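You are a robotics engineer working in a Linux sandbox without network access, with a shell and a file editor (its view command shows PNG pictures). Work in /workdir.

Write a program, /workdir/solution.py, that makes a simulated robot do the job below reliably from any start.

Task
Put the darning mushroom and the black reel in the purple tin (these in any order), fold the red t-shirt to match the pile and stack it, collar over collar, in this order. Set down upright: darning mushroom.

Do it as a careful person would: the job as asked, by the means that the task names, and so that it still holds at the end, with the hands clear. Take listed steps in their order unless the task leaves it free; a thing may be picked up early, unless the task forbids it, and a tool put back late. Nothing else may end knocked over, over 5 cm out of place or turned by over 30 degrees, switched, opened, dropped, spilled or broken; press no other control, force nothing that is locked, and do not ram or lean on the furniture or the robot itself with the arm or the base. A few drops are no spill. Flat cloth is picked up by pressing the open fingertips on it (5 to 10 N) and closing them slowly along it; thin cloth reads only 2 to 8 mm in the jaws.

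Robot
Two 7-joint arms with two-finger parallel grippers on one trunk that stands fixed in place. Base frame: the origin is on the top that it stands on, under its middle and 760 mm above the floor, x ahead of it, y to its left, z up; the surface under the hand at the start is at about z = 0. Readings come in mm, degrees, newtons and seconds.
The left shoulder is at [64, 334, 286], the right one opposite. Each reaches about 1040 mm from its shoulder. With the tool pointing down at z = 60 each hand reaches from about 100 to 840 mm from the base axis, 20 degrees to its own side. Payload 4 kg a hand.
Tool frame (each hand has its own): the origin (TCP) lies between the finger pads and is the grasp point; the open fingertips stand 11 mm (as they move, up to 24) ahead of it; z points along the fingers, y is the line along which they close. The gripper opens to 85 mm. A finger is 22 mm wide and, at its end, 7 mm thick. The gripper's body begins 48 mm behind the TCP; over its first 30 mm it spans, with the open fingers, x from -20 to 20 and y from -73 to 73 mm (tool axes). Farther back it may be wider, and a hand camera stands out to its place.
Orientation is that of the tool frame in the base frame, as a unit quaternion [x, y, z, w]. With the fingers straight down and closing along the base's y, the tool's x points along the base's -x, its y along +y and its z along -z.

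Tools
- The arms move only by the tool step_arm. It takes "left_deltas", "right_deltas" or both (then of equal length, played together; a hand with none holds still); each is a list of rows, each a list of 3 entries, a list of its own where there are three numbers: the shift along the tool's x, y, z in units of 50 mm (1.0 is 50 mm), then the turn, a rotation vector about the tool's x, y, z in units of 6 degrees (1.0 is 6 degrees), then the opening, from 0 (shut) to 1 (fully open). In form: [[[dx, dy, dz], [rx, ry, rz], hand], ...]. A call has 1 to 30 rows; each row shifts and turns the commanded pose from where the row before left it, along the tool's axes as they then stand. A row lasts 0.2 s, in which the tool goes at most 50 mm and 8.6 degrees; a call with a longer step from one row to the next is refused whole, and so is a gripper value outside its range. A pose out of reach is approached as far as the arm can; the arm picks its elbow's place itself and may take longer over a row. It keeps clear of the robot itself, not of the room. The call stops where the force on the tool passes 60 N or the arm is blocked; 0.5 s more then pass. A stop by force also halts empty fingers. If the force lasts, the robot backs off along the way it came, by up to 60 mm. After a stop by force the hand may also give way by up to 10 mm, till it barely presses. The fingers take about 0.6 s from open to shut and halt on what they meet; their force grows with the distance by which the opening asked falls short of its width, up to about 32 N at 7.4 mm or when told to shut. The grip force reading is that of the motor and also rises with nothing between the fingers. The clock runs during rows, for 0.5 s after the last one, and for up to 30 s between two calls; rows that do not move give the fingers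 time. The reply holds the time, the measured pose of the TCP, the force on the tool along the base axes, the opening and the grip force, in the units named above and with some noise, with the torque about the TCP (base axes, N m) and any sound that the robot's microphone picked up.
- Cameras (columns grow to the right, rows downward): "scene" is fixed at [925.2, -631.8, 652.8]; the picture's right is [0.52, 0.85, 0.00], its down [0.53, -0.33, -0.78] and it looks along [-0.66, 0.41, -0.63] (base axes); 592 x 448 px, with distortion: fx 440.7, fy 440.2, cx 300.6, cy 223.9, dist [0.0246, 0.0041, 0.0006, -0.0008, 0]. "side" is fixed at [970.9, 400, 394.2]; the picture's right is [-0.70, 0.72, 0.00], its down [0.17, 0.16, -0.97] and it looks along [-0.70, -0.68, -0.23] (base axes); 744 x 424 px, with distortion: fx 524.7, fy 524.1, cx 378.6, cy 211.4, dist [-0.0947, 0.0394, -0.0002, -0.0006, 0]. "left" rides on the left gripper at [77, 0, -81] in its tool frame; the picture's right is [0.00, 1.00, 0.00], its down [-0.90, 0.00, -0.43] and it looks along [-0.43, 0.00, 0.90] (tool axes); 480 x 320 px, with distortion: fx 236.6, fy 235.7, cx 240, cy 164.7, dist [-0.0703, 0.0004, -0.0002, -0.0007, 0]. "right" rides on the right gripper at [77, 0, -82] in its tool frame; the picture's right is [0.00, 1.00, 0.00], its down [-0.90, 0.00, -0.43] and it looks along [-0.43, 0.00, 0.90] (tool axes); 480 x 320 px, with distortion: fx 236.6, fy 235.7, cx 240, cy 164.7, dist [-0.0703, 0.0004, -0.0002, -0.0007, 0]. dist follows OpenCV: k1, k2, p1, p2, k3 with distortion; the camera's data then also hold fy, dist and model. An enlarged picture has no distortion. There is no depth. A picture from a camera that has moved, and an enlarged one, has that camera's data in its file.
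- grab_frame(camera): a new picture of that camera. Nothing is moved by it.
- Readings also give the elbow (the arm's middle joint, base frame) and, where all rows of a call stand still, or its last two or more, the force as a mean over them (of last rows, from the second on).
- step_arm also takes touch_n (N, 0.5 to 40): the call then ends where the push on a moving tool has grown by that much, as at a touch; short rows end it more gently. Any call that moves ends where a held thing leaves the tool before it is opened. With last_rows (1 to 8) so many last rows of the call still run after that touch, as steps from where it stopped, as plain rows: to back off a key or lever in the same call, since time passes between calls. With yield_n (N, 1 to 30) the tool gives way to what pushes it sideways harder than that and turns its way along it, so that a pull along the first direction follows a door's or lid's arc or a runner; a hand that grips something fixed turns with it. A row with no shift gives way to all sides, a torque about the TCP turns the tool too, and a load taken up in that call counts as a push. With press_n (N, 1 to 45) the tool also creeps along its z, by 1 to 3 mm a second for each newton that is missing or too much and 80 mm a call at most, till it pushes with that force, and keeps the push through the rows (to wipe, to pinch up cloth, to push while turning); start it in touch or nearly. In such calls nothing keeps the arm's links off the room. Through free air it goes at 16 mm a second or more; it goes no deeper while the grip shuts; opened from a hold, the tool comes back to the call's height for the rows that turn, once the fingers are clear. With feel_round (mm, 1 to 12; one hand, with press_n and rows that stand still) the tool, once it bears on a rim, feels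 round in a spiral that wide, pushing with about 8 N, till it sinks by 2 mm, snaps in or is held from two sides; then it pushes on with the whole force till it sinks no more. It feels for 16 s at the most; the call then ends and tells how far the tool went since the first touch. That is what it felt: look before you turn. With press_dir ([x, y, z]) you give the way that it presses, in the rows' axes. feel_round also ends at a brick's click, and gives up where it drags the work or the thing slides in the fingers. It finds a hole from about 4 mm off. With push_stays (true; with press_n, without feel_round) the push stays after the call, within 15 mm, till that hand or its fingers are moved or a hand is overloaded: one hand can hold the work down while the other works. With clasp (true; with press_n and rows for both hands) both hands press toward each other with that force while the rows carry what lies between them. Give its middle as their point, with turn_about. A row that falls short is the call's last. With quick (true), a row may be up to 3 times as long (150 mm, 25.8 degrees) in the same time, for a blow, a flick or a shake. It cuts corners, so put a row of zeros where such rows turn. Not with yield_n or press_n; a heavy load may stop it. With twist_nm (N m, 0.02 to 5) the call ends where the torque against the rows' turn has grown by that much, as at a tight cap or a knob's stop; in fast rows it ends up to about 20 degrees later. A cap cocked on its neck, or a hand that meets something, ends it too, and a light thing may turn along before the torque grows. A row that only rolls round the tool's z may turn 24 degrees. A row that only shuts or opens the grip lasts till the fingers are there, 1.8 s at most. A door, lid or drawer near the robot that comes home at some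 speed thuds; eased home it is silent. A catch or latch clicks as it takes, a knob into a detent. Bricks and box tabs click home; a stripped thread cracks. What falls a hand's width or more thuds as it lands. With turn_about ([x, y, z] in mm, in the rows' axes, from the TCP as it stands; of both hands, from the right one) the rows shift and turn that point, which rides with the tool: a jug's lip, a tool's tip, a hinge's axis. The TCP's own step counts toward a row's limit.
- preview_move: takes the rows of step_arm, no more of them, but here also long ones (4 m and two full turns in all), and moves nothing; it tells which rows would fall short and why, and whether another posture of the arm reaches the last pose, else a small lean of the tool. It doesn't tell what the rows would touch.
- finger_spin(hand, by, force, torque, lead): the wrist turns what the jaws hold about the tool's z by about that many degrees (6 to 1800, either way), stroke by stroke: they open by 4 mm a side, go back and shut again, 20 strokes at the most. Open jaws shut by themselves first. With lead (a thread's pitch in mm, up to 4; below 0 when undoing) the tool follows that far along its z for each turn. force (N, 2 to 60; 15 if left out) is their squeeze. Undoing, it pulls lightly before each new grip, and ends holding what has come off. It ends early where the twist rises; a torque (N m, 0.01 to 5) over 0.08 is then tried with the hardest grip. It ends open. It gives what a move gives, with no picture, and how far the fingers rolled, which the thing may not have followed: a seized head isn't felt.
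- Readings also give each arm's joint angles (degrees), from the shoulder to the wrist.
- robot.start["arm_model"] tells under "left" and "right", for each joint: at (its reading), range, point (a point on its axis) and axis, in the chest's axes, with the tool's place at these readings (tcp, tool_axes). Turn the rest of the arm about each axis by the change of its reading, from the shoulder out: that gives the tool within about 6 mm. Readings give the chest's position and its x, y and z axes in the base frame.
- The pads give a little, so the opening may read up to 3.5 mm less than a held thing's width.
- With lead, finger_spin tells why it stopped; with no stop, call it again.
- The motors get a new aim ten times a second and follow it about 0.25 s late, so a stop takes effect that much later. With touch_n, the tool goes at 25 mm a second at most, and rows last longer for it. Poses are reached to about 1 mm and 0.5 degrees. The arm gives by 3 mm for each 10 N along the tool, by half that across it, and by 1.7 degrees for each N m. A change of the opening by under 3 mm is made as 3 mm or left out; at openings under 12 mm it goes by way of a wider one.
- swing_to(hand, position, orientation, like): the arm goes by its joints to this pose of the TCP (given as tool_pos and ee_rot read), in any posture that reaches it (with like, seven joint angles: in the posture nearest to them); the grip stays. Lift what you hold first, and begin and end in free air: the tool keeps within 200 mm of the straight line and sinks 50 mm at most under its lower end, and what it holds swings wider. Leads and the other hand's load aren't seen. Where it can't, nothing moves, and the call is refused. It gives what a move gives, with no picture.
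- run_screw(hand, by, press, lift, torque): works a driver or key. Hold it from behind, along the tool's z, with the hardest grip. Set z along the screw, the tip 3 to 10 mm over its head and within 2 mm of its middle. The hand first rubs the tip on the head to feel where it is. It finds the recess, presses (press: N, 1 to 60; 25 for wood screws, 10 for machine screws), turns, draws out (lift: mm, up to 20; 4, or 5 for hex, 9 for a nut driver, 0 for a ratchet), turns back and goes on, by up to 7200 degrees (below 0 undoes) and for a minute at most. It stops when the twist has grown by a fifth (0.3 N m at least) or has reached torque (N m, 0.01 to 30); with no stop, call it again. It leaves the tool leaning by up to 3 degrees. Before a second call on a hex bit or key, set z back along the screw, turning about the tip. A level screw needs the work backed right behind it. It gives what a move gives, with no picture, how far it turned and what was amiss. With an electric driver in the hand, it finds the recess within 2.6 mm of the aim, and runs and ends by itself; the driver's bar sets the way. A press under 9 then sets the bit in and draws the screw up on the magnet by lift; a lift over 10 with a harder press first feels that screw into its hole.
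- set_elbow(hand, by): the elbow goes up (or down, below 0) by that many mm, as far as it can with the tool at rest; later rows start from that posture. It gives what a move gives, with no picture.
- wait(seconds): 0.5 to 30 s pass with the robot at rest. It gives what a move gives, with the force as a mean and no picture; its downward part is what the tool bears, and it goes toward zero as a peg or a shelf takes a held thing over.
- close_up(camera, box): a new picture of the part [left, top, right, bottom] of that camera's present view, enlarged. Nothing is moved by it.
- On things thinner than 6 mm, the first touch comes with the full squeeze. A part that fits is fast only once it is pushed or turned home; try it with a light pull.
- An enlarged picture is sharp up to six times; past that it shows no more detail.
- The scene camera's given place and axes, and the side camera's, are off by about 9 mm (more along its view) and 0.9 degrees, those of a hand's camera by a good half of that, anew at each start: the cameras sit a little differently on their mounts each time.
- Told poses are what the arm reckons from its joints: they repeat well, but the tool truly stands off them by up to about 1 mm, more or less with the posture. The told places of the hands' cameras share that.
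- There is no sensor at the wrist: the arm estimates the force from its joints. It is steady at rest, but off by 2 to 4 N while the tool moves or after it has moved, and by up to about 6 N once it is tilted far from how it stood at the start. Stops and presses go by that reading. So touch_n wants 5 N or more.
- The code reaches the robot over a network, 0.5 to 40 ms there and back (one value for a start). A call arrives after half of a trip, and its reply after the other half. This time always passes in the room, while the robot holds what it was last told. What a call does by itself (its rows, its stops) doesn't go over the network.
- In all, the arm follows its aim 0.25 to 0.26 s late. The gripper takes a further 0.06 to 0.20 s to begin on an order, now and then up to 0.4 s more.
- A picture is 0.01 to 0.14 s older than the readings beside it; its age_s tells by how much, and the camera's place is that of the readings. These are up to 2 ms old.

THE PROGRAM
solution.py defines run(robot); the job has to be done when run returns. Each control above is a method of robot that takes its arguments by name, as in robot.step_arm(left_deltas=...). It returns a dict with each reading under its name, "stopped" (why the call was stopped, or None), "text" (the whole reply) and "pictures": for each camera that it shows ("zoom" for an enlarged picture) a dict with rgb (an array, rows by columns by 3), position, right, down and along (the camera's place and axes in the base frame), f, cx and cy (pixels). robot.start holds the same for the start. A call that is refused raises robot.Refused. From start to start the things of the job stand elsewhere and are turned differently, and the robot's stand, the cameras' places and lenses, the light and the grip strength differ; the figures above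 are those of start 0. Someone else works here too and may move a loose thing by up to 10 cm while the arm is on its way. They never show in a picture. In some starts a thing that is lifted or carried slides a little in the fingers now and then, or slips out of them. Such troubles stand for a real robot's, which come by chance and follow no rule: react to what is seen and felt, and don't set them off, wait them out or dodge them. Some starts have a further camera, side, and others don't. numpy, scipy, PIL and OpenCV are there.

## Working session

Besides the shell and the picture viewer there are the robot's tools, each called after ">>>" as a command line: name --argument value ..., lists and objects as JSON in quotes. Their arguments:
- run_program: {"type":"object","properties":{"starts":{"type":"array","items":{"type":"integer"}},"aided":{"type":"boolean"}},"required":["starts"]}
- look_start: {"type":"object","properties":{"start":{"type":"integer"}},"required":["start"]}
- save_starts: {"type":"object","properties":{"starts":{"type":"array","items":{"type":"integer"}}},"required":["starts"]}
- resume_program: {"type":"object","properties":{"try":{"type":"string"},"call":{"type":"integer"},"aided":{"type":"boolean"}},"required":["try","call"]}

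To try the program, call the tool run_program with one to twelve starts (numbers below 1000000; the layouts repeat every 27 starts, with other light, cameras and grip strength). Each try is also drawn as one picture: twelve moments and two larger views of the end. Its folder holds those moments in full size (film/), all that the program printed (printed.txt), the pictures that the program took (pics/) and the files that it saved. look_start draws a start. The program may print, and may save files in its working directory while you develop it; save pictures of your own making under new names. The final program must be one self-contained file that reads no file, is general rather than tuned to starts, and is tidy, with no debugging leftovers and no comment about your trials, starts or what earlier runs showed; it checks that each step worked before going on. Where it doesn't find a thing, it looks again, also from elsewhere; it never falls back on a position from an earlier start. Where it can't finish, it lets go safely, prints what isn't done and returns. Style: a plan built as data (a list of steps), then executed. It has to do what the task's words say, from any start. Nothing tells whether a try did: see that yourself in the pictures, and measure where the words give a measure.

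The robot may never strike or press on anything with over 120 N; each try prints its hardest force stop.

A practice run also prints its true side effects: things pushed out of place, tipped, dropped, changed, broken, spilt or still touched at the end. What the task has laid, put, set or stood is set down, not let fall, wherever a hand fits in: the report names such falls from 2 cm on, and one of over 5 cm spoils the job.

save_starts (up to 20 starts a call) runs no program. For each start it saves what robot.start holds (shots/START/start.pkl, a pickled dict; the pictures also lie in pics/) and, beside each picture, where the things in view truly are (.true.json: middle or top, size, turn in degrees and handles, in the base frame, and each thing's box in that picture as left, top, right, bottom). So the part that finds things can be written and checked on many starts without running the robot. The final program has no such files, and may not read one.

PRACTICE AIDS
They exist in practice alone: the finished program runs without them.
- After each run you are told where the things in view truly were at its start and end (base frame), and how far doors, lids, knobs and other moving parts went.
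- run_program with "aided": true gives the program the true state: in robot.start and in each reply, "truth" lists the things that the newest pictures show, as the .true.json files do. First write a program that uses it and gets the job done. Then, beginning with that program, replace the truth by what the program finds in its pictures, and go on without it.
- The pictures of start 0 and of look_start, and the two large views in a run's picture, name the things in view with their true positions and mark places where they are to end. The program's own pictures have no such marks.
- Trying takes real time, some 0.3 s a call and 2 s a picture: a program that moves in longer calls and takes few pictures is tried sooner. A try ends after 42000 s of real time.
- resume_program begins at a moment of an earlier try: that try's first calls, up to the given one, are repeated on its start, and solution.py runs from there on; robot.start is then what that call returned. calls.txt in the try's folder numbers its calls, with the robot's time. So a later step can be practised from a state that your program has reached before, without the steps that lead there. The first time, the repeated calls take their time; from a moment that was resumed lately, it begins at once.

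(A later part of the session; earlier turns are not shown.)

```bash
cd /workdir; cat src/c_sight.py src/d_shirt.py
```

```text
# ---------------------------------------------------------------- sight

SEARCH_PLACES = [*itertools.product((350, 620), (0, -330, 330)), *itertools.product((750, 400), (-640, 640))]


class View:
    """A picture with its camera; `hidden` marks the pixels that the robot itself covers."""

    def __init__(self, picture, gains=1.0):
        self.rgb = (picture["rgb"] * gains).astype(np.float32)
        self.position = np.array(picture["position"], float)
        self.axes = np.array([picture[name] for name in ("right", "down", "along")], float)
        self.focal = np.array([picture["f"], picture.get("fy", picture["f"])], float)
        self.centre = np.array([picture["cx"], picture["cy"]], float)
        self.lens = np.array(picture.get("dist") if picture.get("dist") is not None else np.zeros(5), float)
        self.hidden = np.zeros(self.rgb.shape[:2], np.uint8)

    def project(self, points):
        """Pixels of points, far outside the picture for those that the lens does not see."""
        local = (points - self.position) @ self.axes.T
        depth = np.maximum(local[..., 2], 1.0)
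        x, y = local[..., 0] / depth, local[..., 1] / depth
        square = np.minimum(x * x + y * y, 2.5)
        k1, k2, p1, p2, k3 = self.lens
        scale = 1 + square * (k1 + square * (k2 + square * k3))
        bent = np.stack([x * scale + 2 * p1 * x * y + p2 * (square + 2 * x * x),
                         y * scale + p1 * (square + 2 * y * y) + 2 * p2 * x * y], -1)
        return (bent * self.focal + self.centre).clip(-4000, 4000)

    def shows(self, points):
        columns, rows = self.project(points).T
        return ndimage.map_coordinates(1 - self.hidden, [rows, columns], order=0).all()

    def hide_balls(self, balls, radii):
        height, width = self.hidden.shape
        pixels = np.stack(np.meshgrid(np.arange(1.5, width, 4), np.arange(1.5, height, 4)), -1)
        matrix = np.array([[self.focal[0], 0, self.centre[0]], [0, self.focal[1], self.centre[1]], [0, 0, 1]])
        flat = cv2.undistortPoints(pixels.reshape(-1, 1, 2), matrix, self.lens)[:, 0]
        offsets = balls - self.position
        along = (unit(np.c_[flat, np.ones(len(flat))] @ self.axes) @ offsets.T).clip(0)
        covered = (dot(offsets, offsets) - along ** 2 < radii ** 2).any(1).reshape(pixels.shape[:2])
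        self.hidden |= cv2.resize(covered.astype(np.uint8), (width, height), interpolation=cv2.INTER_NEAREST)

    def hide_fingers(self, pose):
        half, tip = pose[GAP] / 2, finger_length(pose[GAP])
        for side in (1, -1):
            corners = np.array([(x * width, side * y, z) for x in (1, -1) for width, y, z in (
                (14, half - 3, tip + 4), (14, half + 12, tip + 4), (15, half - 3, tip - 42),
                (17, half + 24, tip - 36), (22, 0, -52), (22, 76, -45), (22, 76, -75), (22, 0, -75))])
            pixels = self.project(tcp_of(pose) + corners @ axes_of(pose).T)
            cv2.fillConvexPoly(self.hidden, cv2.convexHull(pixels.astype(np.int32)), 1)

    def from_above(self, sheet, z):
        """The picture laid on the level z, and where that level is in sight."""
        pixels = self.project(np.dstack([sheet.points, np.full(sheet.points.shape[:2], z)])).astype(np.float32)
        seen = cv2.remap(1 - self.hidden, pixels, None, cv2.INTER_NEAREST, borderValue=0) > 0
        return cv2.remap(self.rgb, pixels, None, cv2.INTER_LINEAR, borderMode=cv2.BORDER_REPLICATE), seen


def tints(rgb):
    """Log ratios red to green and green to blue, and the brightness."""
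    smooth = cv2.GaussianBlur(rgb.astype(np.float32), (0, 0), 0.8) + 3
    log = np.log(smooth)
    return log[..., 0] - log[..., 1], log[..., 1] - log[..., 2], smooth.max(-1)


def between(value, low, high):
    return (value > low) & (value < high)


def white_gains(rgb):
    """Gains for red, green and blue that make the greyish parts of a picture grey."""
    warm, yellow, bright = tints(rgb)
    greyish = between(warm, -0.16, 0.2) & between(yellow, -0.16, 0.24) & (bright > 45)
    return np.exp([-np.median(warm[greyish]), 0, np.median(yellow[greyish])]) if greyish.any() else 1.0


def is_red(rgb):
    warm, yellow, bright = tints(rgb)
    return (warm > 0.48) & between(yellow, -0.2, 0.46) & (bright > 24)


def is_purple(rgb):
    warm, yellow, _ = tints(rgb)
    return (warm > 0.15) & (yellow < -0.45)


def is_yellow(rgb):
    warm, yellow, bright = tints(rgb)
    return between(warm, -0.02, 0.25) & between(yellow, 0.5, 1.15) & (bright > 0.55 * np.median(bright))


def is_pale_wood(rgb):
    warm, yellow, bright = tints(rgb)
    return between(warm, 0.12, 0.42) & between(yellow, 0.1, 0.46) & (bright > 25)


def table_tops(rgb):
    """Masks of the two kinds of table top: brown wood and plain grey."""
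    warm, yellow, bright = tints(rgb)
    wood = between(warm, 0.18, 0.8) & (yellow > 0.18)
    return wood, between(warm, -0.1, 0.22) & between(yellow, -0.12, 0.36) & (bright > 0.45 * np.median(bright))


def largest(mask):
    labels, count = ndimage.label(mask)
    return labels == 1 + np.bincount(labels.ravel())[1:].argmax() if count else mask


def disc(radius):
    return cv2.getStructuringElement(cv2.MORPH_ELLIPSE, (2 * int(radius) + 1,) * 2)


def opened(mask, radius):
    return cv2.morphologyEx(mask.astype(np.uint8), cv2.MORPH_OPEN, disc(radius)) > 0


def closed(mask, radius):
    return cv2.morphologyEx(mask.astype(np.uint8), cv2.MORPH_CLOSE, disc(radius)) > 0


def silhouette(views, sheet, z, colour):
    """The largest shape of that colour on the level z, where that level is in sight, and its picture.

    Each view fills in what those before it do not see.
    """
    mask, known = (np.zeros(sheet.points.shape[:2], bool) for _ in range(2))
    picture = np.zeros((*mask.shape, 3), np.float32)
    for view in views:
        rgb, seen = view.from_above(sheet, z)
        mask |= colour(rgb) & seen & ~known
        picture[~known] = rgb[~known]
        known |= seen
    return ndimage.binary_fill_holes(largest(opened(mask, 1))), known, picture


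def rectangle(sheet, mask):
    """The frame of the smallest rectangle round a mask, with its axis along the longer side, and its size."""
    centre, size, angle = cv2.minAreaRect(sheet.points[mask].astype(np.float32))
    return Frame(np.array(centre), toward(angle + 90 * (size[1] > size[0]))), np.array([max(size), min(size)])


def convex_hull(points):
    return cv2.convexHull(points.astype(np.float32))[:, 0]


def corners_of(frame, length, width):
    return np.array([frame.at(u * length / 2, v * width / 2) for u, v in ((1, 1), (-1, 1), (-1, -1), (1, -1))])


def camera_offset(views, gaps, pose):
    """How far a hand's camera sits from its told place, in tool axes, by two views of the fingers at these gaps."""
    probes = np.array([
        (11, side * (gap / 2 + across), finger_length(gap) - back, inside)
        for gap in gaps for side in (1, -1) for inside in (1, -1) for place in (1, 2.5, 4, 5.5)
        for depth in (0.6, 1.7, 3.2) for across, back in ((place, inside * depth), (7 - inside * depth, place))])
    change = np.log(views[0].rgb + 12) - np.log(views[1].rgb + 12)
    change = cv2.GaussianBlur(change - np.median(change[:150], (0, 1)), (0, 0), 0.6)
    fingers, axes = cv2.GaussianBlur((norm(change) / 0.42).clip(0, 1), (0, 0), 0.7), axes_of(pose)

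    def misfit(offset):
        pixels = views[0].project(tcp_of(pose) + (probes[:, :3] - offset[..., None, :]) @ axes.T)
        return -ndimage.map_coordinates(fingers, np.moveaxis(pixels[..., ::-1], -1, 0), order=1) @ probes[:, 3]

    offsets = np.array(list(itertools.product(np.arange(-22.5, 23, 1.5), repeat=3)))
    guess = offsets[np.concatenate([misfit(part) for part in np.array_split(offsets, 31)]).argmin()]
    fit = optimize.minimize(misfit, guess, method="Nelder-Mead",
                            options={"initial_simplex": guess + np.r_[np.zeros((1, 3)), np.eye(3)], "xatol": 0.05})
    return fit.x if -fit.fun > 0.1 * len(probes) else np.zeros(3)


class Eyes:
    """Takes pictures, and brings a hand's camera to where it sees well."""

    def __init__(self, robot, arms):
        self.robot, self.arms, self.planner = robot, arms, arms.planner
        self.fixed = [camera for camera in robot.start["pictures"] if camera not in HANDS]
        self.gains = {camera: white_gains(picture["rgb"]) for camera, picture in robot.start["pictures"].items()}
        self.offsets, self.mounts = {hand: np.zeros(3) for hand in HANDS}, {}

    def calibrate(self):
        """Finds where each hand's camera sits by watching its own fingers close."""
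        views, gaps = [], []
        for gap in (OPEN, 40):
            self.arms.shift(HANDS, gap=gap, rows=2)
            self.arms.shift(HANDS, gap=gap)
            views.append({hand: self.view(hand) for hand in HANDS})
            gaps.append({hand: self.arms.gap(hand) for hand in HANDS})
        for hand in HANDS:
            view, pose = views[1][hand], self.arms.now(hand)
            offset = camera_offset([both[hand] for both in views], [both[hand] for both in gaps], pose)
            self.offsets[hand] += offset
            self.mounts[hand] = (view.position - pose[:3]) @ axes_of(pose) + offset, view.axes @ axes_of(pose)

    def view(self, camera):
        return self.prepared(camera, self.robot.grab_frame(camera=camera)["pictures"][camera])

    def close_up(self, camera, view, points):
        """An enlarged picture of the part of a view that holds these points."""
        pixels, size = view.project(points), np.array(view.rgb.shape[1::-1])
        half = np.clip((np.ptp(pixels, axis=0) / size).max(), 1 / 6, 0.98) * size / 2
        middle = np.clip((pixels.min(0) + pixels.max(0)) / 2, half, size - half)
        box = [int(value) for value in np.r_[middle - half, middle + half]]
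        return self.prepared(camera, self.robot.close_up(camera=camera, box=box)["pictures"]["zoom"])

    def prepared(self, camera, picture):
        view = View(picture, self.gains[camera])
        if camera in HANDS:
            view.position += axes_of(self.arms.now(camera)) @ self.offsets[camera]
        for hand in HANDS:
            pose, first = self.arms.now(hand), len(HAND_BALLS) * (hand == camera)
            view.hide_balls(self.planner.balls(hand, pose)[first:], RADII[first:])
            if hand == camera:
                view.hide_fingers(moved(pose, gap=self.arms.gap(hand)))
        return view

    def vantages(self, hand, points, heights):
        """For each yaw, the cost and the pose that sees these points best."""
        (mount, lens), centre, now = self.mounts[hand], points.mean(0), self.arms.pose[hand]
        rays = np.array([np.r_[radius * toward(angle), -height] for height in heights
                         for radius in (0, 60, 130, 210, 300) for angle in np.arange(0, 360, 30 if radius else 360)])
        leans = unit(rays[:, :2]) * np.degrees(np.arctan2(norm(rays[:, :2]), -rays[:, 2]))[:, None]
        for yaw in self.planner.bearing(hand, centre) + np.arange(-105, 106, 15):
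            tilts = leans + 13 * toward(yaw)
            axes = tool_axes(yaw, tilts)
            aim = Aim(centre - rays - axes @ mount, yaw, max(now[GAP], 40), tilts, tilts)
            local = (points - centre + rays[:, None]) @ axes @ lens.T
            column, row = local[..., 0] / local[..., 2], local[..., 1] / local[..., 2]
            unseen = (np.abs(column) - 0.9).clip(0) + (-row - 0.62).clip(0) + (row - 0.14).clip(0)
            balls, cost = self.planner.options(hand, aim)
            cost += over(200 - norm(balls[..., :2] - self.planner.shoulder[other_hand(hand)][:2]).min(1), 50)
            cost = (cost + 80 * unseen.mean(1) + (norm(leans) / 22) ** 2
                    - rays[:, 2] / 150 + norm(aim.point - now[:3]) / 900 + abs(yaw - now[YAW]) / 200)
            yield cost.min(), hand, aim.pose(cost.argmin())

    def overlook(self, points, heights):
        """Moves the better hand over these points; gives the hand and its view."""
        _, hand, pose = min((option for hand in HANDS for option in self.vantages(hand, points, heights)),
                            key=lambda option: option[0])
        camera = pose[:3] + axes_of(pose) @ self.mounts[hand][0]
        sight = np.concatenate([points + share * (camera - points) for share in np.arange(0.2, 1, 0.1)])
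        with suppress(Shortfall):
            self.arms.travel({hand: pose}, sight=sight)
        return hand, self.view(hand)

    def search(self, colour, z, area):
        """The rough place of a coloured thing of about that area, from where the cameras are or from elsewhere."""
        sheet, sightings = Sheet((400, 0), 900, 5.0), []
        for view in itertools.chain(map(self.view, self.fixed[:1] + list(HANDS)), (
                self.overlook(at_level(ring(np.array(place), 200), 0), (560,))[1] for place in SEARCH_PLACES)):
            sightings.append(silhouette([view], sheet, z, colour)[0])
            if sheet.area(sightings[-1]) > 0.35 * area:
                break
        mask = max(sightings, key=sheet.area)
        if sheet.area(mask) < 0.05 * area:
            raise Trouble("a thing of the job is nowhere to be seen")
        return sheet.points[mask].mean(0)

    def inspect(self, colour, z, area, expected, heights=(360, 440, 520, 600)):
        """The shape of a coloured thing from above, put together from as many views as it takes.

        Gives the hand that looked last and its view, and the raster with the thing's mask and picture.
        """
        views = []
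        for attempt in range(4):
            centre = (expected.min(0) + expected.max(0)) / 2
            hand, view = self.overlook(at_level(expected + (30 + 15 * attempt) * unit(expected - centre), z), heights)
            sheet = Sheet(centre, 440, 2.0)
            views = sorted(views + [view], key=lambda one: -silhouette([one], sheet, z, colour)[0].sum())
            mask, known, picture = silhouette(views, sheet, z, colour)
            if sheet.area(mask) < 0.3 * area:
                views, expected = [], ring(self.search(colour, z, area), 150)
                continue
            outline = sheet.outline(mask)
            cut = outline[sheet.read(sheet.distance(~known), outline) < 7]
            if attempt == 3 or not len(cut):
                return hand, view, sheet, mask, picture
            expected = np.r_[evenly(outline, 14), evenly(cut + 30 * unit(cut - outline.mean(0)), 14)]
        raise Trouble("a thing of the job is nowhere to be seen")


def evenly(points, count):
    return points[np.arange(count) * len(points) // count]


def at_level(points, z):
    return np.c_[points, np.full(len(points), z)]


def ring(centre, radius, count=10):
    return centre + radius * toward(np.arange(count) * 360 / count)


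# ---------------------------------------------------------------- the shirt

def mirrored(half):
    half = np.array(half, float)
    return np.r_[half, half[::-1] * [1, -1]]


# Landmarks of one half of the flat shirt: along it from the hem, and across from its middle.
HEM, ARMPIT, CUFF_FOOT, CUFF_TOP = (0, 158), (266, 160), (256, 200), (335, 248)
SHOULDER, NECK, NAPE = (392, 165), (440, 54), (423, 0)
PATTERN = mirrored([HEM, ARMPIT, CUFF_FOOT, CUFF_TOP, SHOULDER, NECK, (426, 28), NAPE])
TUCKED_PATTERN = mirrored([(22, 150), (266, 154), (266, 182), (355, 186), (384, 160), (434, 54), (420, 28)])
PATTERN_SHEET = Sheet((200, 0), 520, 2.0)
SHIRT_AREA = PATTERN_SHEET.area(PATTERN_SHEET.fill(PATTERN))
SHIRT_MIDDLE, SLEEVE_ROOT = np.array([230.0, 0.0]), 242.0
CORNERS = {(name, side): np.array(place, float) * [1, side]
           for name, place in (("hem", HEM), ("cuff", CUFF_TOP)) for side in (1, -1)}
CORNER_INWARD = {(name, side): unit(way) * [1, side]
                 for name, way in (("hem", (1, -1)), ("cuff", (-0.1, -1))) for side in (1, -1)}
SHOULDER_FOLDS = [((along, 200), (along, -200)) for along in (320, 350, 385)]
SLANTING_FOLDS = [((0, -150), (325, 225)), ((0, -150), (190, 160)), ((0, 165), (430, 95))]


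class Lie:
    """A way for the shirt to lie: flat, or with all that is beyond a fold turned in, and its sleeves out or tucked."""

    def __init__(self, fold=None, side=1):
        sheet, self.folded, self.level = PATTERN_SHEET, fold is not None, fold in SHOULDER_FOLDS
        beyond = np.full(sheet.points.shape[:2], -np.inf)
        if self.folded:
            start, end = np.array(fold, float)
            beyond = Frame(start, unit(end - start)).local(sheet.points * [1, side])[..., 1]
        most, least = sheet.fill(PATTERN) & (beyond < 10), sheet.fill(TUCKED_PATTERN) & (beyond < -10)
        self.errors = np.maximum(sheet.distance(most), -sheet.distance(least)).clip(0, 30)
        self.middle = sheet.points[most].mean(0)
        self.corners = [corner for corner, place in CORNERS.items() if sheet.read(beyond, place) < 45]

    def misfit(self, frame, points):
        return PATTERN_SHEET.read(self.errors, frame.local(points)).mean(-1) + 0.5 * self.folded


LIES = [Lie(), *map(Lie, SHOULDER_FOLDS), *(Lie(fold, side) for fold in SLANTING_FOLDS for side in (1, -1))]


@dataclass
class Tip:
    """A place on the cloth's outline; `share` is how much of the ground around it is cloth."""
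    point: np.ndarray
    inward: np.ndarray
    share: float


class Cloth:
    """The shirt as seen from above."""

    def __init__(self, sheet, mask, rgb):
        self.sheet, self.mask, self.rgb = sheet, mask, rgb
        self.points = sheet.points[mask]
        self.centre = self.points.mean(0)
        self.outline = sheet.outline(mask)
        self.spread = sheet.area(mask) / SHIRT_AREA
        self.distances = sheet.distance(mask)

    def distance(self, points):
        return self.sheet.read(self.distances, points)

    def tip_at(self, point, radius=35.0):
        around = self.points[norm(self.points - point) < radius]
        return Tip(point, unit(around.mean(0) - point), len(around) * self.sheet.step ** 2 / (np.pi * radius ** 2))

    def tips(self):
        """The corners of the outline, the sharpest first."""
        around = disc(35 / self.sheet.step).astype(np.float32)
        share = self.sheet.read(cv2.filter2D(self.mask.astype(np.float32), -1, around / around.sum()), self.outline)
        tips = []
        for index in np.argsort(share):
            if (share[index] < 0.45 or not tips) and all(norm(self.outline[index] - tip.point) > 45 for tip in tips):
                tips.append(self.tip_at(self.outline[index]))
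        return tips

    def fit(self, lie):
        """The misfit and the frame with which that lie explains the outline best."""
        points = self.outline[::max(1, len(self.outline) // 140)]

        def misfit(middle, angle):
            return lie.misfit(Frame(Frame(middle[..., None, :], toward(angle)).at(*-lie.middle), toward(angle)), points)

        middles = self.centre + list(itertools.product(np.arange(-24.0, 25, 8), repeat=2))
        angles = np.arange(0.0, 360, 5)
        costs = np.array([misfit(middles, angle) for angle in angles])
        guesses = [np.r_[middles[costs[k].argmin()], angles[k]] for k in np.argsort(costs.min(1))[:2]]
        best = min((optimize.minimize(lambda p: misfit(p[:2], p[2]), guess, method="Nelder-Mead", options={
            "initial_simplex": guess + np.r_[np.zeros((1, 3)), np.diag([6.0, 6.0, 2.0])], "xatol": 0.3, "fatol": 1e-2})
            for guess in guesses), key=lambda fit: fit.fun)
        return best.fun, Frame(Frame(best.x[:2], toward(best.x[2])).at(*-lie.middle), toward(best.x[2]))

    def recognise(self):
        """The lie that explains the outline best and its frame, or None for both."""
        fits = [(*self.fit(lie), lie) for lie in LIES] if self.spread > 0.5 else []
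        misfit, frame, lie = min(fits, key=lambda fit: fit[0], default=(np.inf, None, None))
        return (lie, frame) if misfit < 9.5 else (None, None)

    def corners(self, lie, frame):
        """The tips that lie where the shirt has its corners; for one that is turned in, the nearest edge."""
        found, tips = {}, self.tips()
        for corner in lie.corners:
            place, inward = frame.at(*CORNERS[corner]), frame.turned(CORNER_INWARD[corner])
            near = [tip for tip in tips if norm(tip.point - place) < 62 and tip.inward @ inward > 0.5]
            distances = norm(self.outline - place)
            if near:
                found[corner] = min(near, key=lambda tip: norm(tip.point - place) + 200 * tip.share)
            elif distances.min() < 80:
                found[corner] = self.tip_at(self.outline[distances.argmin()])
        return found

    def ridges(self):
        """The share of the cloth that is lighter or darker than its surroundings."""
        light, inside = np.log(self.rgb.sum(-1) + 9), (self.distances < -4).astype(np.float32)
        fine, coarse = (cv2.GaussianBlur(light * inside, (0, 0), blur)
                        / cv2.GaussianBlur(inside, (0, 0), blur).clip(1e-3) for blur in (2, 15))
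        return (np.abs(fine - coarse)[self.distances < -12] > 0.08).mean()

    def roughness(self, frame):
        """Under 1 for a shirt whose body lies flat and smooth in this frame, however its sleeves lie."""
        places = frame.local(self.outline)
        body = places[(places[:, 0] < SLEEVE_ROOT) | (np.abs(places[:, 1]) < 150)]
        errors = PATTERN_SHEET.read(LIES[0].errors, body)
        return max(errors.mean() / 1.8, np.percentile(errors, 96) / 11.7, self.ridges() / 0.34)

    def extent(self, frame):
        """The least and the greatest place that the cloth covers along and across a frame."""
        return np.percentile(frame.local(self.outline), [1, 99], axis=0)


def neckline(view, nape, z, colour):
    """How clearly a close view shows the seam of a front neckline behind this frame, which points out of the neck."""
    sheet = Sheet(nape.at(-35), 130, 1.0)
    rgb, seen = view.from_above(sheet, z)
    light = cv2.GaussianBlur(np.log(rgb.sum(-1) + 9), (0, 0), 1.1)
    inside = sheet.distance(ndimage.binary_fill_holes(closed(colour(rgb), 3)) & seen) < -22

    def shifted(image, by):
        return cv2.warpAffine(image, np.c_[np.eye(2), -by[::-1]], image.shape, borderMode=cv2.BORDER_REPLICATE)

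    normals, seams = toward(heading(-nape.axis) + np.arange(-50, 51, 25)), []
    for normal in normals:
        smooth = np.mean([shifted(light, along * left_of(normal)) for along in np.arange(-9, 10, 1.5)], 0)
        seam = np.minimum(shifted(smooth, 5 * normal), shifted(smooth, -5 * normal)) - smooth
        seams.append(ndimage.maximum_filter(seam * inside, 7))
    near = norm(sheet.points - nape.at(-50)) < 42
    arcs = ([shifted(seam, radius * (normal + nape.axis)) for seam, normal in zip(seams, normals)]
            for radius in (38, 46, 55, 66))
    return max(np.sort(arc, 0)[1][near].max() for arc in arcs)
```

```bash
cd /workdir; cat src/f_desk.py src/g_cloth.py
```

```text
# ---------------------------------------------------------------- the desk

PILE_TOP, PILE_EDGE, PILE_RIM, PILE_AREA = 51.0, 42.0, 11.0, 40000.0
WORK_DEPTH, TALL_HEIGHT = 595.0, 220.0


class Desk:
    """The pile, with its axis from collar to bottom edge, and the free part of the table beside it."""

    def __init__(self, eyes, tin):
        self.eyes, self.tin = eyes, tin
        self.pile = self.pile_size = None
        self.shirt_place = eyes.search(is_red, 20, 0.2 * SHIRT_AREA)
        views = [self.find_pile(ring(eyes.search(is_yellow, PILE_TOP, PILE_AREA), 160))]
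        across = self.pile.local(self.shirt_place)[1]
        for along in (-40, -165, -290):
            strip = corners_of(Frame(self.pile.at(along, across), self.pile.axis), 330, 660)
            views.append(eyes.overlook(at_level(strip, 0), (520, 600))[1])
        self.sheet = Sheet(self.pile.at(-150, across), 800, 4.0)
        free = self.free_ground(views)
        self.clearances = self.sheet.distance(~free & (self.overhang(self.sheet.points) < -10))
        self.places = self.sheet.points[::6, ::6][free[::6, ::6]]

    def find_pile(self, expected):
        hand, view, sheet, mask, _ = self.eyes.inspect(is_yellow, PILE_EDGE, PILE_AREA, expected)
        frame, size = rectangle(sheet, opened(mask, 3))
        if not 0.75 < size.prod() / PILE_AREA < 1.3:
            raise Trouble("the pile is not seen clearly")
        close = self.eyes.close_up(hand, view, at_level(corners_of(frame, *size + 30), PILE_TOP))
        ends = [neckline(close, Frame(frame.at(way * (size[0] / 2 - 14)), way * frame.axis), PILE_TOP, is_yellow)
                for way in (1, -1)]
        self.pile, self.pile_size = Frame(frame.origin, frame.axis * np.sign(ends[1] - ends[0])), size + PILE_RIM
        return view

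    def overhang(self, points):
        """How far points lie beyond the table, which is trusted only as far out as the pile's board reaches."""
        return dot(points - self.pile.origin, self.pile.axis) - (self.pile_size[0] / 2 + 24)

    def free_ground(self, views):
        sheet = self.sheet
        wood, plain, shirt = (np.zeros(sheet.points.shape[:2], bool) for _ in range(3))
        for view in views:
            rgb, seen = view.from_above(sheet, 0)
            for mask, match in zip((wood, plain, shirt), (*table_tops(rgb), is_red(rgb))):
                mask |= match & seen
        shirt = sheet.distance(largest(opened(shirt, 2))) < 25
        blocked = sheet.fill(corners_of(self.pile, *self.pile_size + 27)) | (self.overhang(sheet.points) > 0)
        blocked |= sheet.distance(sheet.fill(corners_of(self.tin.frame, *TIN_SIZE))) < 28
        for centre, radius, _ in self.eyes.planner.columns:
            blocked |= norm(sheet.points - centre) < radius + 5
        plain = largest(opened(closed(plain, 1) & ~blocked, 3) | shirt)
        free = closed(opened(wood, 1) | plain, 3) & ~blocked
        labels = ndimage.label(~free)[0]
        specks = (np.bincount(labels.ravel()) * sheet.step ** 2 < 700)[labels]
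        return largest(opened(free | specks, 12))

    def heights(self, points):
        """How high the things at these places may be; at the back of the desk they may be tall."""
        clearance, at_back = self.sheet.read(self.clearances, points), self.overhang(points) < -WORK_DEPTH
        by_pile = (np.abs(self.pile.local(points)) < self.pile_size / 2 + (0, 50)).all(-1)
        return np.select([by_pile, at_back & (clearance < 75), clearance < 25],
                         [PILE_EDGE, TALL_HEIGHT, CLUTTER_HEIGHT])

    def level(self, point):
        return PILE_TOP * (np.abs(self.pile.local(point)) < self.pile_size / 2 + 5).all()

    def hazard(self, points, z=0.0):
        """A steep cost for fingertips that would meet something at these places and this height."""
        by_pile = (np.abs(self.pile.local(points)) < self.pile_size / 2 + 50).all(-1)
        cost = over(10 - self.sheet.read(self.clearances, points), 4).clip(0, 7 * FEASIBLE)
        return cost * (z < np.where(by_pile, PILE_TOP - 5, CLUTTER_HEIGHT + 20))

    def crowding(self, points, overhang=0.0):
        """A cost for cloth at these places."""
        return over(24 - self.sheet.read(self.clearances, points), 14) + over(self.overhang(points) - overhang, 12)


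# ---------------------------------------------------------------- handling cloth

INSET, THIN, PINCH_HOVER, IN_TURN, MOST_PITCH = 24.0, 2.0, 70.0, 2.5, 15.0
LEANS = np.arange(-54.0, 55, 6)


def heel(lean):
    """How far the middle of a leaning fingertip lies beside its lower corner."""
    return 10 * np.cos(np.radians(lean)) * np.clip(lean / 11, -1, 1)


def rise(lean):
    """How far the middle of a leaning fingertip lies above its lower corner."""
    return 10 * np.abs(np.sin(np.radians(lean)))


@dataclass
class Hold:
    """A pinch at an edge: the inner finger comes down on the spot and the outer one sweeps the edge up to it."""
    spot: np.ndarray
    inward: np.ndarray
    ground: float = 0.0
    thickness: float = THIN
    leeway: float = 35.0
    inset: float = INSET
    least_gap: float = HELD_GAP

    @property
    def gap(self):
        return self.inset + 16

    def variants(self):
        """The hold itself and turned about its spot, each with a cost."""
        return [(2.0 * abs(way), replace(self, inward=toward(heading(self.inward) + way * self.leeway)))
                for way in (0, 1, -1)]

    def aim(self, yaw):
        side = left_of(self.inward)
        tilts = LEANS[:, None] * side + np.degrees(np.arcsin(self.thickness / self.gap)) * self.inward
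        height = (self.ground - 0.5 + self.thickness / 2 + rise(LEANS)
                  - (FINGERTIP - finger_length(self.gap)) * np.cos(np.radians(LEANS)))
        place = self.spot - self.gap / 2 * self.inward + heel(LEANS)[:, None] * side
        return Aim(np.c_[place, height], yaw, self.gap, tilts=tilts)

    def heights(self, pose):
        """How high the inner and the outer fingertip stand."""
        axes, half = axes_of(pose), max(pose[GAP], self.thickness) / 2
        way = np.sign(axes[:2, 1] @ self.inward)
        corners = np.array([[(x, side * (half + y), finger_length(2 * half)) for x in (-11, 11) for y in (0, 7)]
                            for side in (way, -way)])
        return tcp_of(pose)[2] + (corners @ axes[2]).min(1)

    def seated(self, pose, heights):
        """The pose pitched and raised so that its fingertips stand at these heights, the inner one at any rate."""
        pose = pose.copy()
        for _ in range(4):
            pitch, misses = pose[TILT] @ self.inward, heights - self.heights(pose)
            wanted = pitch + np.degrees((misses[0] - misses[1]) / (max(pose[GAP], self.thickness) + 7))
            pose[TILT] += (np.clip(wanted, 0, MOST_PITCH) - pitch) * self.inward
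        return moved(pose, up=heights[0] - self.heights(pose)[0])

    def closing(self, pose, share):
        """The pose part way through shutting on the inner finger, with both fingertips kept down."""
        return self.seated(moved(pose, share * (self.gap / 2 - 2) * self.inward, gap=(1 - share) * self.gap),
                           self.heights(pose))


def landing_aim(point, yaw):
    """An aim for letting go, with no finger lower than the point and little lean along the closing line."""
    ahead, sideways = (grid.ravel()[:, None] for grid in np.meshgrid(LEANS, np.arange(-24.0, 25, 8)))
    return Aim(point + (rise(ahead) + 1.5 * rise(sideways)) * [0, 0, 1], yaw,
               tilts=ahead * toward(yaw) + sideways * toward(yaw + 90), extra=(sideways[:, 0] / 12) ** 2)


@dataclass
class Move:
    """Pinch, carry along a course of ({hand: point}, turn), and let go with a stroke that lays the edge flat.

    A hand that changes its lean twists the cloth in it; `steadiness` is the weight given to avoiding that.
    `steer` is told how far from their holds the hands have pinched, and yields courses with the stages to run.
    """
    holds: dict
    course: list
    stroke: np.ndarray
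    outcome: np.ndarray = None
    span: float = 0.0
    cost: float = 0.0
    relay: object = None
    steadiness: float = 0.0
    steer: object = None
    yaws: dict = None
    pinches: list = None
    path: list = None

    def key(self):
        return id(self.course), self.steadiness, tuple(self.yaws.values())

    def relaxed(self, price=0.0):
        """The move with less weight on steady hands."""
        return replace(self, steadiness=self.steadiness / 4, cost=self.cost + price)


def laying_profile(depth, run_up):
    """Places along and above the ground through which cloth of that depth is lowered so that it trails."""
    return ((depth + 75 + run_up, depth + 36), (depth - 25 + 0.9 * run_up, depth - 20),
            (0.6 * depth + 0.2 * run_up, 0.6 * depth), (50, 48), (0, 10))


def laying_course(holds, span, frame, side, depth, run_up, level=0.0):
    """Lifts the cloth till it hangs, and lowers it while moving, so that it trails along the frame's axis."""
    spots, profile = {hand: hold.spot for hand, hold in holds.items()}, laying_profile(depth, run_up)
    across = {hand: side * span / 2 * (1 if hand == "left" else -1) for hand in holds}
    if len(holds) == 2:
        turn = wrap(heading(side * left_of(frame.axis)) - heading(spots["left"] - spots["right"]))
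    else:
        turn = wrap(heading(frame.axis) - heading(*(hold.inward for hold in holds.values())))
    course = [({hand: np.r_[frame.at(along, across[hand]), level + height] for hand in holds}, turn)
              for along, height in profile]
    middle, top = np.mean(list(spots.values()), 0), frame.at(profile[0][0])
    lift = Frame(middle + 0.3 * (top - middle), toward(heading(side * left_of(frame.axis)) - 0.7 * turn))
    height = depth + level + 30 if level else 0.85 * depth
    return [({hand: np.r_[lift.at(side * across[hand]), height] for hand in holds}, 0.3 * turn)] + course


def folding_course(spots, landings):
    """Arcs over which the held edges turn over from these spots to their landing points."""
    course = []
    for angle in np.radians([35, 70, 110, 145, 180]):
        share, points = (1 - np.cos(angle)) / 2, {}
        for hand, spot in spots.items():
            start = np.r_[spot, 4]
            way = landings[hand] - start
            points[hand] = start + share * way + [0, 0, (6 + 0.35 * norm(way)) * np.sin(angle)]
        course.append((points, 0.0))
    return course


def hovering(hands, poses, up=PINCH_HOVER):
    """The poses with these hands raised."""
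    return {hand: moved(pose, up=up * (hand in hands)) for hand, pose in poses.items()}


class ClothHands:
    """Plans and makes moves with cloth in one hand or both."""

    def __init__(self, eyes, desk):
        self.eyes, self.arms, self.planner, self.desk = eyes, eyes.arms, eyes.planner, desk
        self.thicknesses, self.missed, self.pinched, self.moves_made = [], [], {}, 0

    def grips(self, hand, hold):
        """The best few ways for a hand to take this hold, with its camera on either side.

        Each is its whole cost, the part of it that is not due to the arm's posture, the hold and the yaw.
        """
        grips, bearing = [], self.planner.bearing(hand, hold.spot)
        for side in (90, -90):
            options = []
            for cost, variant in hold.variants():
                yaw = bearing + wrap(heading(variant.inward) + side - bearing)
                cost += self.desk.hazard(hold.spot - (hold.gap + 4) * variant.inward, hold.ground)
                options.append((cost + self.planner.fit({hand: variant.aim(yaw)})[1], cost, variant, yaw))
            grips += sorted(options, key=lambda option: option[0])[:2]
        grips.sort(key=lambda grip: grip[0])
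        return [grip for grip in grips if grip[0] < grips[0][0] + 4 * FEASIBLE]

    def stage(self, move, points, turn, last):
        """Poses for one stage of a course, with the hands turned as far as they can, and the cost."""
        aims, extra = {}, 0.0
        pinches = {hand: poses[hand] for hands, poses in move.pinches for hand in hands}
        for hand, point in points.items():
            bearing, wanted = self.planner.bearing(hand, point), move.yaws[hand] + turn
            yaw = np.clip(wanted, bearing - 130, bearing + 130)
            extra += (yaw - wanted) ** 2 * ((len(points) - 0.97) / 625 + move.steadiness)
            extra += self.desk.hazard(point[:2] + np.outer((0, last), move.stroke), point[2]).max()
            lean = 0.0 if move.span else lean_of(pinches[hand])
            point = point + np.r_[heel(lean) * toward(yaw), 0 if last else rise(lean)]
            aim = Aim(point, yaw)
            if last:
                before, after = (landing_aim(point + share * np.r_[move.stroke, 0], yaw) for share in (0, 1))
                costs = [self.planner.options(hand, landing)[1] for landing in (before, after)]
                aim = replace(before, extra=before.extra + (costs[1] - costs[0]).clip(0))
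            aims[hand] = aim.steadied(pinches[hand], move.steadiness)
        poses, cost = self.planner.fit(aims)
        return poses, cost + extra

    def trace(self, move, bound=np.inf):
        """Poses along a move's course and their worst cost; gives up once that passes the bound."""
        path, worst = [], 0.0
        for points, turn in reversed(move.course):
            if worst < bound:
                poses, cost = self.stage(move, points, turn, not path)
                path, worst = [poses] + path, max(worst, cost)
        return path, worst

    def pinch_aim(self, move, hand):
        """The aim for a hold, which favours the leans that the hand can still have where it lets go."""
        aim, (points, turn) = move.holds[hand].aim(move.yaws[hand]), move.course[-1]
        landing = landing_aim(points[hand], move.yaws[hand] + turn)
        changes = aim.leans()[:, None] - landing.leans()
        costs = (self.planner.options(hand, landing)[1] + move.steadiness * changes ** 2).min(1)
        return replace(aim, extra=costs - costs.min())

    def pinches(self, move):
        """The cost and the list of (hands, poses) for taking the holds at once or, where it is tight, in turn."""
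        holds, aims = move.holds, {hand: self.pinch_aim(move, hand) for hand in move.holds}
        poses, cost = self.planner.fit(aims)
        options = [(cost, [(list(holds), poses)])]
        for one, two in itertools.permutations(holds, 2) if cost > IN_TURN + 1 else ():
            waiting = Aim(np.r_[holds[two].spot, holds[two].ground + PINCH_HOVER + 20], move.yaws[two], holds[two].gap)
            first, first_cost = self.planner.fit({one: aims[one], two: waiting})
            place = first[one][:2] + holds[one].gap / 2 * holds[one].inward
            holding = Aim(np.r_[place, holds[one].ground + 26], move.yaws[one])
            second, cost = self.planner.fit({two: aims[two], one: holding.steadied(first[one], move.steadiness / 4)})
            options.append((IN_TURN + first_cost + cost, [([one], first), ([two], second)]))
        return min(options, key=lambda option: option[0])

    def plan(self, move, bound, barred):
        """The move with the cheapest hand poses filled in, or None if it costs more than the bound."""
        best = None
        base = move.cost + 8 * sum(norm(hold.spot - spot) < 30 for hold in move.holds.values() for spot in self.missed)
        for grips in itertools.product(*(self.grips(hand, hold) for hand, hold in move.holds.items())):
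            alone, turning, holds, yaws = (dict(zip(move.holds, values)) for values in zip(*grips))
            option = replace(move, holds=holds, yaws=yaws)
            if base + sum(alone.values()) < bound and option.key() not in barred:
                cost, option.pinches = self.pinches(option)
                cost += base + sum(turning.values())
                option.path, worst = self.trace(option, bound - cost)
                if cost + worst < bound:
                    bound = option.cost = cost + worst
                    best = option
        return best

    def choose(self, moves, limit=3 * FEASIBLE, barred=()):
        """The cheapest of these moves, or None if all of them cost more than the limit."""
        best = None
        for move in sorted(moves, key=lambda move: move.cost):
            bound = best.cost if best else limit
            if move.cost < bound:
                best = self.plan(move, bound, barred) or best
        return best

    def get_ready(self, move):
        """Brings the hands over the holds; tells whether the arms can make the whole move from there."""
        way = [poses for hands, pinch in move.pinches for poses in (hovering(hands, pinch), pinch)] + move.path
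        try:
            self.arms.travel(way[0], way[1:])
        except Shortfall:
            return False
        return self.arms.can_follow(way[1:2] + self.planner.ease({**self.arms.pose, **way[1]}, way[2:]))

    def make(self, moves, cloth, limit):
        """Makes the cheapest of these moves that the arms can follow, and gives it; None if there is none."""
        moves, barred = list(moves), []
        moves += [move.relaxed(FEASIBLE) for move in moves if move.steadiness]
        while len(barred) < 6:
            move = self.choose(moves, limit, barred)
            if move is None:
                break
            if self.get_ready(move):
                self.perform(move, cloth)
                return move
            barred.append(move.key())
        return None

    def find_edge(self, hands, edge, z, reach):
        """How far an edge lies from these points, by a close look from the hands; None if it is not within reach."""
        sheet = Sheet(edge.mean(0), np.ptp(edge, axis=0).max() / 2 + reach + 40, 1.0)
        pictures = [self.eyes.view(hand).from_above(sheet, z) for hand in hands]
        red = opened(np.all([is_red(rgb) | ~seen for rgb, seen in pictures], 0), 1)
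        unseen = np.all([~seen for _, seen in pictures], 0)
        nearest = ndimage.distance_transform_edt(unseen, return_distances=False, return_indices=True)
        distance = sheet.distance(red[tuple(nearest)])
        shifts = np.array(list(itertools.product(np.arange(-reach, reach + 1), repeat=2)))
        misfit = np.abs(sheet.read(distance, edge + shifts[:, None])).clip(0, 10).mean(1)
        return shifts[(misfit + 1.9 * norm(shifts) / reach).argmin()] if misfit.min() < 8.5 else None

    def correction(self, hand, hold, cloth):
        """How far a hold lies from where it was seen before."""
        distances = norm(cloth.outline - (hold.spot - hold.inset * hold.inward))
        shift = self.find_edge([hand], cloth.outline[distances < max(38, distances.min() + 10)], hold.ground + 6, 24.0)
        if shift is None:
            self.missed.append(hold.spot)
            raise Trouble("the cloth is not where it was seen")
        return shift

    def check_holds(self, hands):
        if not set(hands) <= set(self.arms.holding()):
            raise Trouble("the cloth is not in the fingers")

    def press_on(self, holds, poses, force):
        """Touches down with the inner fingers and then with the outer ones; gives poses in which both press."""
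        arms, steep, inner = self.arms, {}, {}
        arms.come_down({hand: hold.seated(poses[hand], np.full(2, hold.ground - 2)) for hand, hold in holds.items()})
        for hand, hold in holds.items():
            inner[hand] = hold.heights(arms.now(hand))[0]
            outer = max(hold.ground, inner[hand] - hold.thickness - 5)
            steep[hand] = hold.seated(poses[hand], np.array([inner[hand] + 3, outer]))
        arms.move(hovering(steep, steep, 2), hovering(steep, steep, -3.5), rows=2)
        return {hand: hold.seated(poses[hand], np.r_[inner[hand], hold.heights(arms.now(hand))[1]] - GIVE * force)
                for hand, hold in holds.items()}

    def pinch(self, holds, poses, cloth):
        """Presses the open fingertips on the cloth and closes them along it; a hand with too little tries again."""
        arms = self.arms
        poses = {hand: moved(poses[hand], self.correction(hand, hold, cloth)) for hand, hold in holds.items()}
        arms.move(hovering(poses, poses, 55), hovering(poses, poses, 32))
        for force, enough in ((10, 1.0), (14, 1.0), (18, 0.5)):
            pressed = self.press_on({hand: holds[hand] for hand in poses}, poses, force)
            shares = np.linspace(0, 1, 1 + int(max(hold.gap for hold in holds.values()) / 5))
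            arms.move(*({hand: holds[hand].closing(pose, share) for hand, pose in pressed.items()} for share in shares))
            poses = {hand: moved(pose, 5 * holds[hand].inward) for hand, pose in poses.items()
                     if arms.gap(hand) < max(HELD_GAP, enough * holds[hand].least_gap)}
            if not poses:
                return
            arms.shift(poses, gap=18)
            arms.move(hovering(poses, poses, 14), rows=2)
        self.missed += [holds[hand].spot for hand in poses]
        raise Trouble("the cloth does not come into the fingers")

    def stretch(self, span):
        """Raises the two holds and draws them apart to this span, or till the cloth is taut; gives the span."""
        arms = self.arms
        height = max(pose[2] for pose in arms.pose.values()) + 80
        arms.carry([self.planner.fit({hand: Aim(np.r_[pose[:2], height], pose[YAW], liked=pose[TILT])
                                      for hand, pose in arms.pose.items()})[0]])
        line = arms.pose["left"][:2] - arms.pose["right"][:2]
        if span < norm(line) + 6:
            return norm(line)
        widening = unit(line) * (span - norm(line)) / 2
        slack = arms.move(self.planner.fit({
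            hand: Aim(pose[:3] + np.r_[widening * way, 0], pose[YAW], liked=pose[TILT])
            for (hand, pose), way in zip(arms.pose.items(), (1, -1))})[0], step=5, touch_n=5)
        self.check_holds(HANDS)
        return norm(arms.pose["left"][:2] - arms.pose["right"][:2]) - (0 if slack else 10)

    def narrowed(self, move, span):
        """The path for a held line of another length, with the change shared as suits the arms best."""
        options = []
        for share in (0.5, 0.0, 1.0):
            course = []
            for points, turn in move.course:
                change = unit(points["right"] - points["left"]) * (move.span - span)
                course.append(({"left": points["left"] + share * change,
                                "right": points["right"] - (1 - share) * change}, turn))
            path, cost = self.trace(replace(move, course=course))
            options.append((cost + abs(share - 0.5) * abs(move.span - span) / 20, path))
        return min(options, key=lambda option: option[0])[1]

    def perform(self, move, cloth):
        arms, places = self.arms, {}
        for hands, poses in move.pinches:
            if places:
                holding = {hand: np.r_[place, poses[hand][2:]] for hand, place in places.items()}
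                arms.carry([hovering(hands, {**poses, **holding})])
            self.pinch({hand: move.holds[hand] for hand in hands}, poses, cloth)
            places.update({hand: arms.pose[hand][:2] for hand in hands})
        self.thicknesses, self.missed = [arms.gap(hand) for hand in move.holds], []
        self.pinched = dict(arms.pose)
        self.moves_made += 1
        if move.steer:
            for course, stages in move.steer(np.array([places[hand] - move.holds[hand].spot for hand in HANDS])):
                arms.carry(self.trace(replace(move, course=course))[0][stages])
        else:
            arms.carry(self.narrowed(move, self.stretch(move.span)) if move.span else move.path)
        self.check_holds(move.holds)
        self.let_go(move.holds, move.stroke)

    def let_go(self, hands, stroke):
        """Opens the jaws, tips the standing edge over with one finger and presses it down."""
        steps = ((0, 0, 18), (0, 0, 30), (0, 1, 30), (0.1, 4, 30), (0.4, 6, 30), (0.72, 2, 30), (0.95, -5, 30),
                 (1, -9, 30), (1, -9, 30), (1, 20, 30), (1, 66, 30))
        with suppress(Shortfall):
            self.arms.move(*({hand: moved(self.arms.pose[hand], share * stroke, up, gap) for hand in hands}
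                             for share, up, gap in steps))
```

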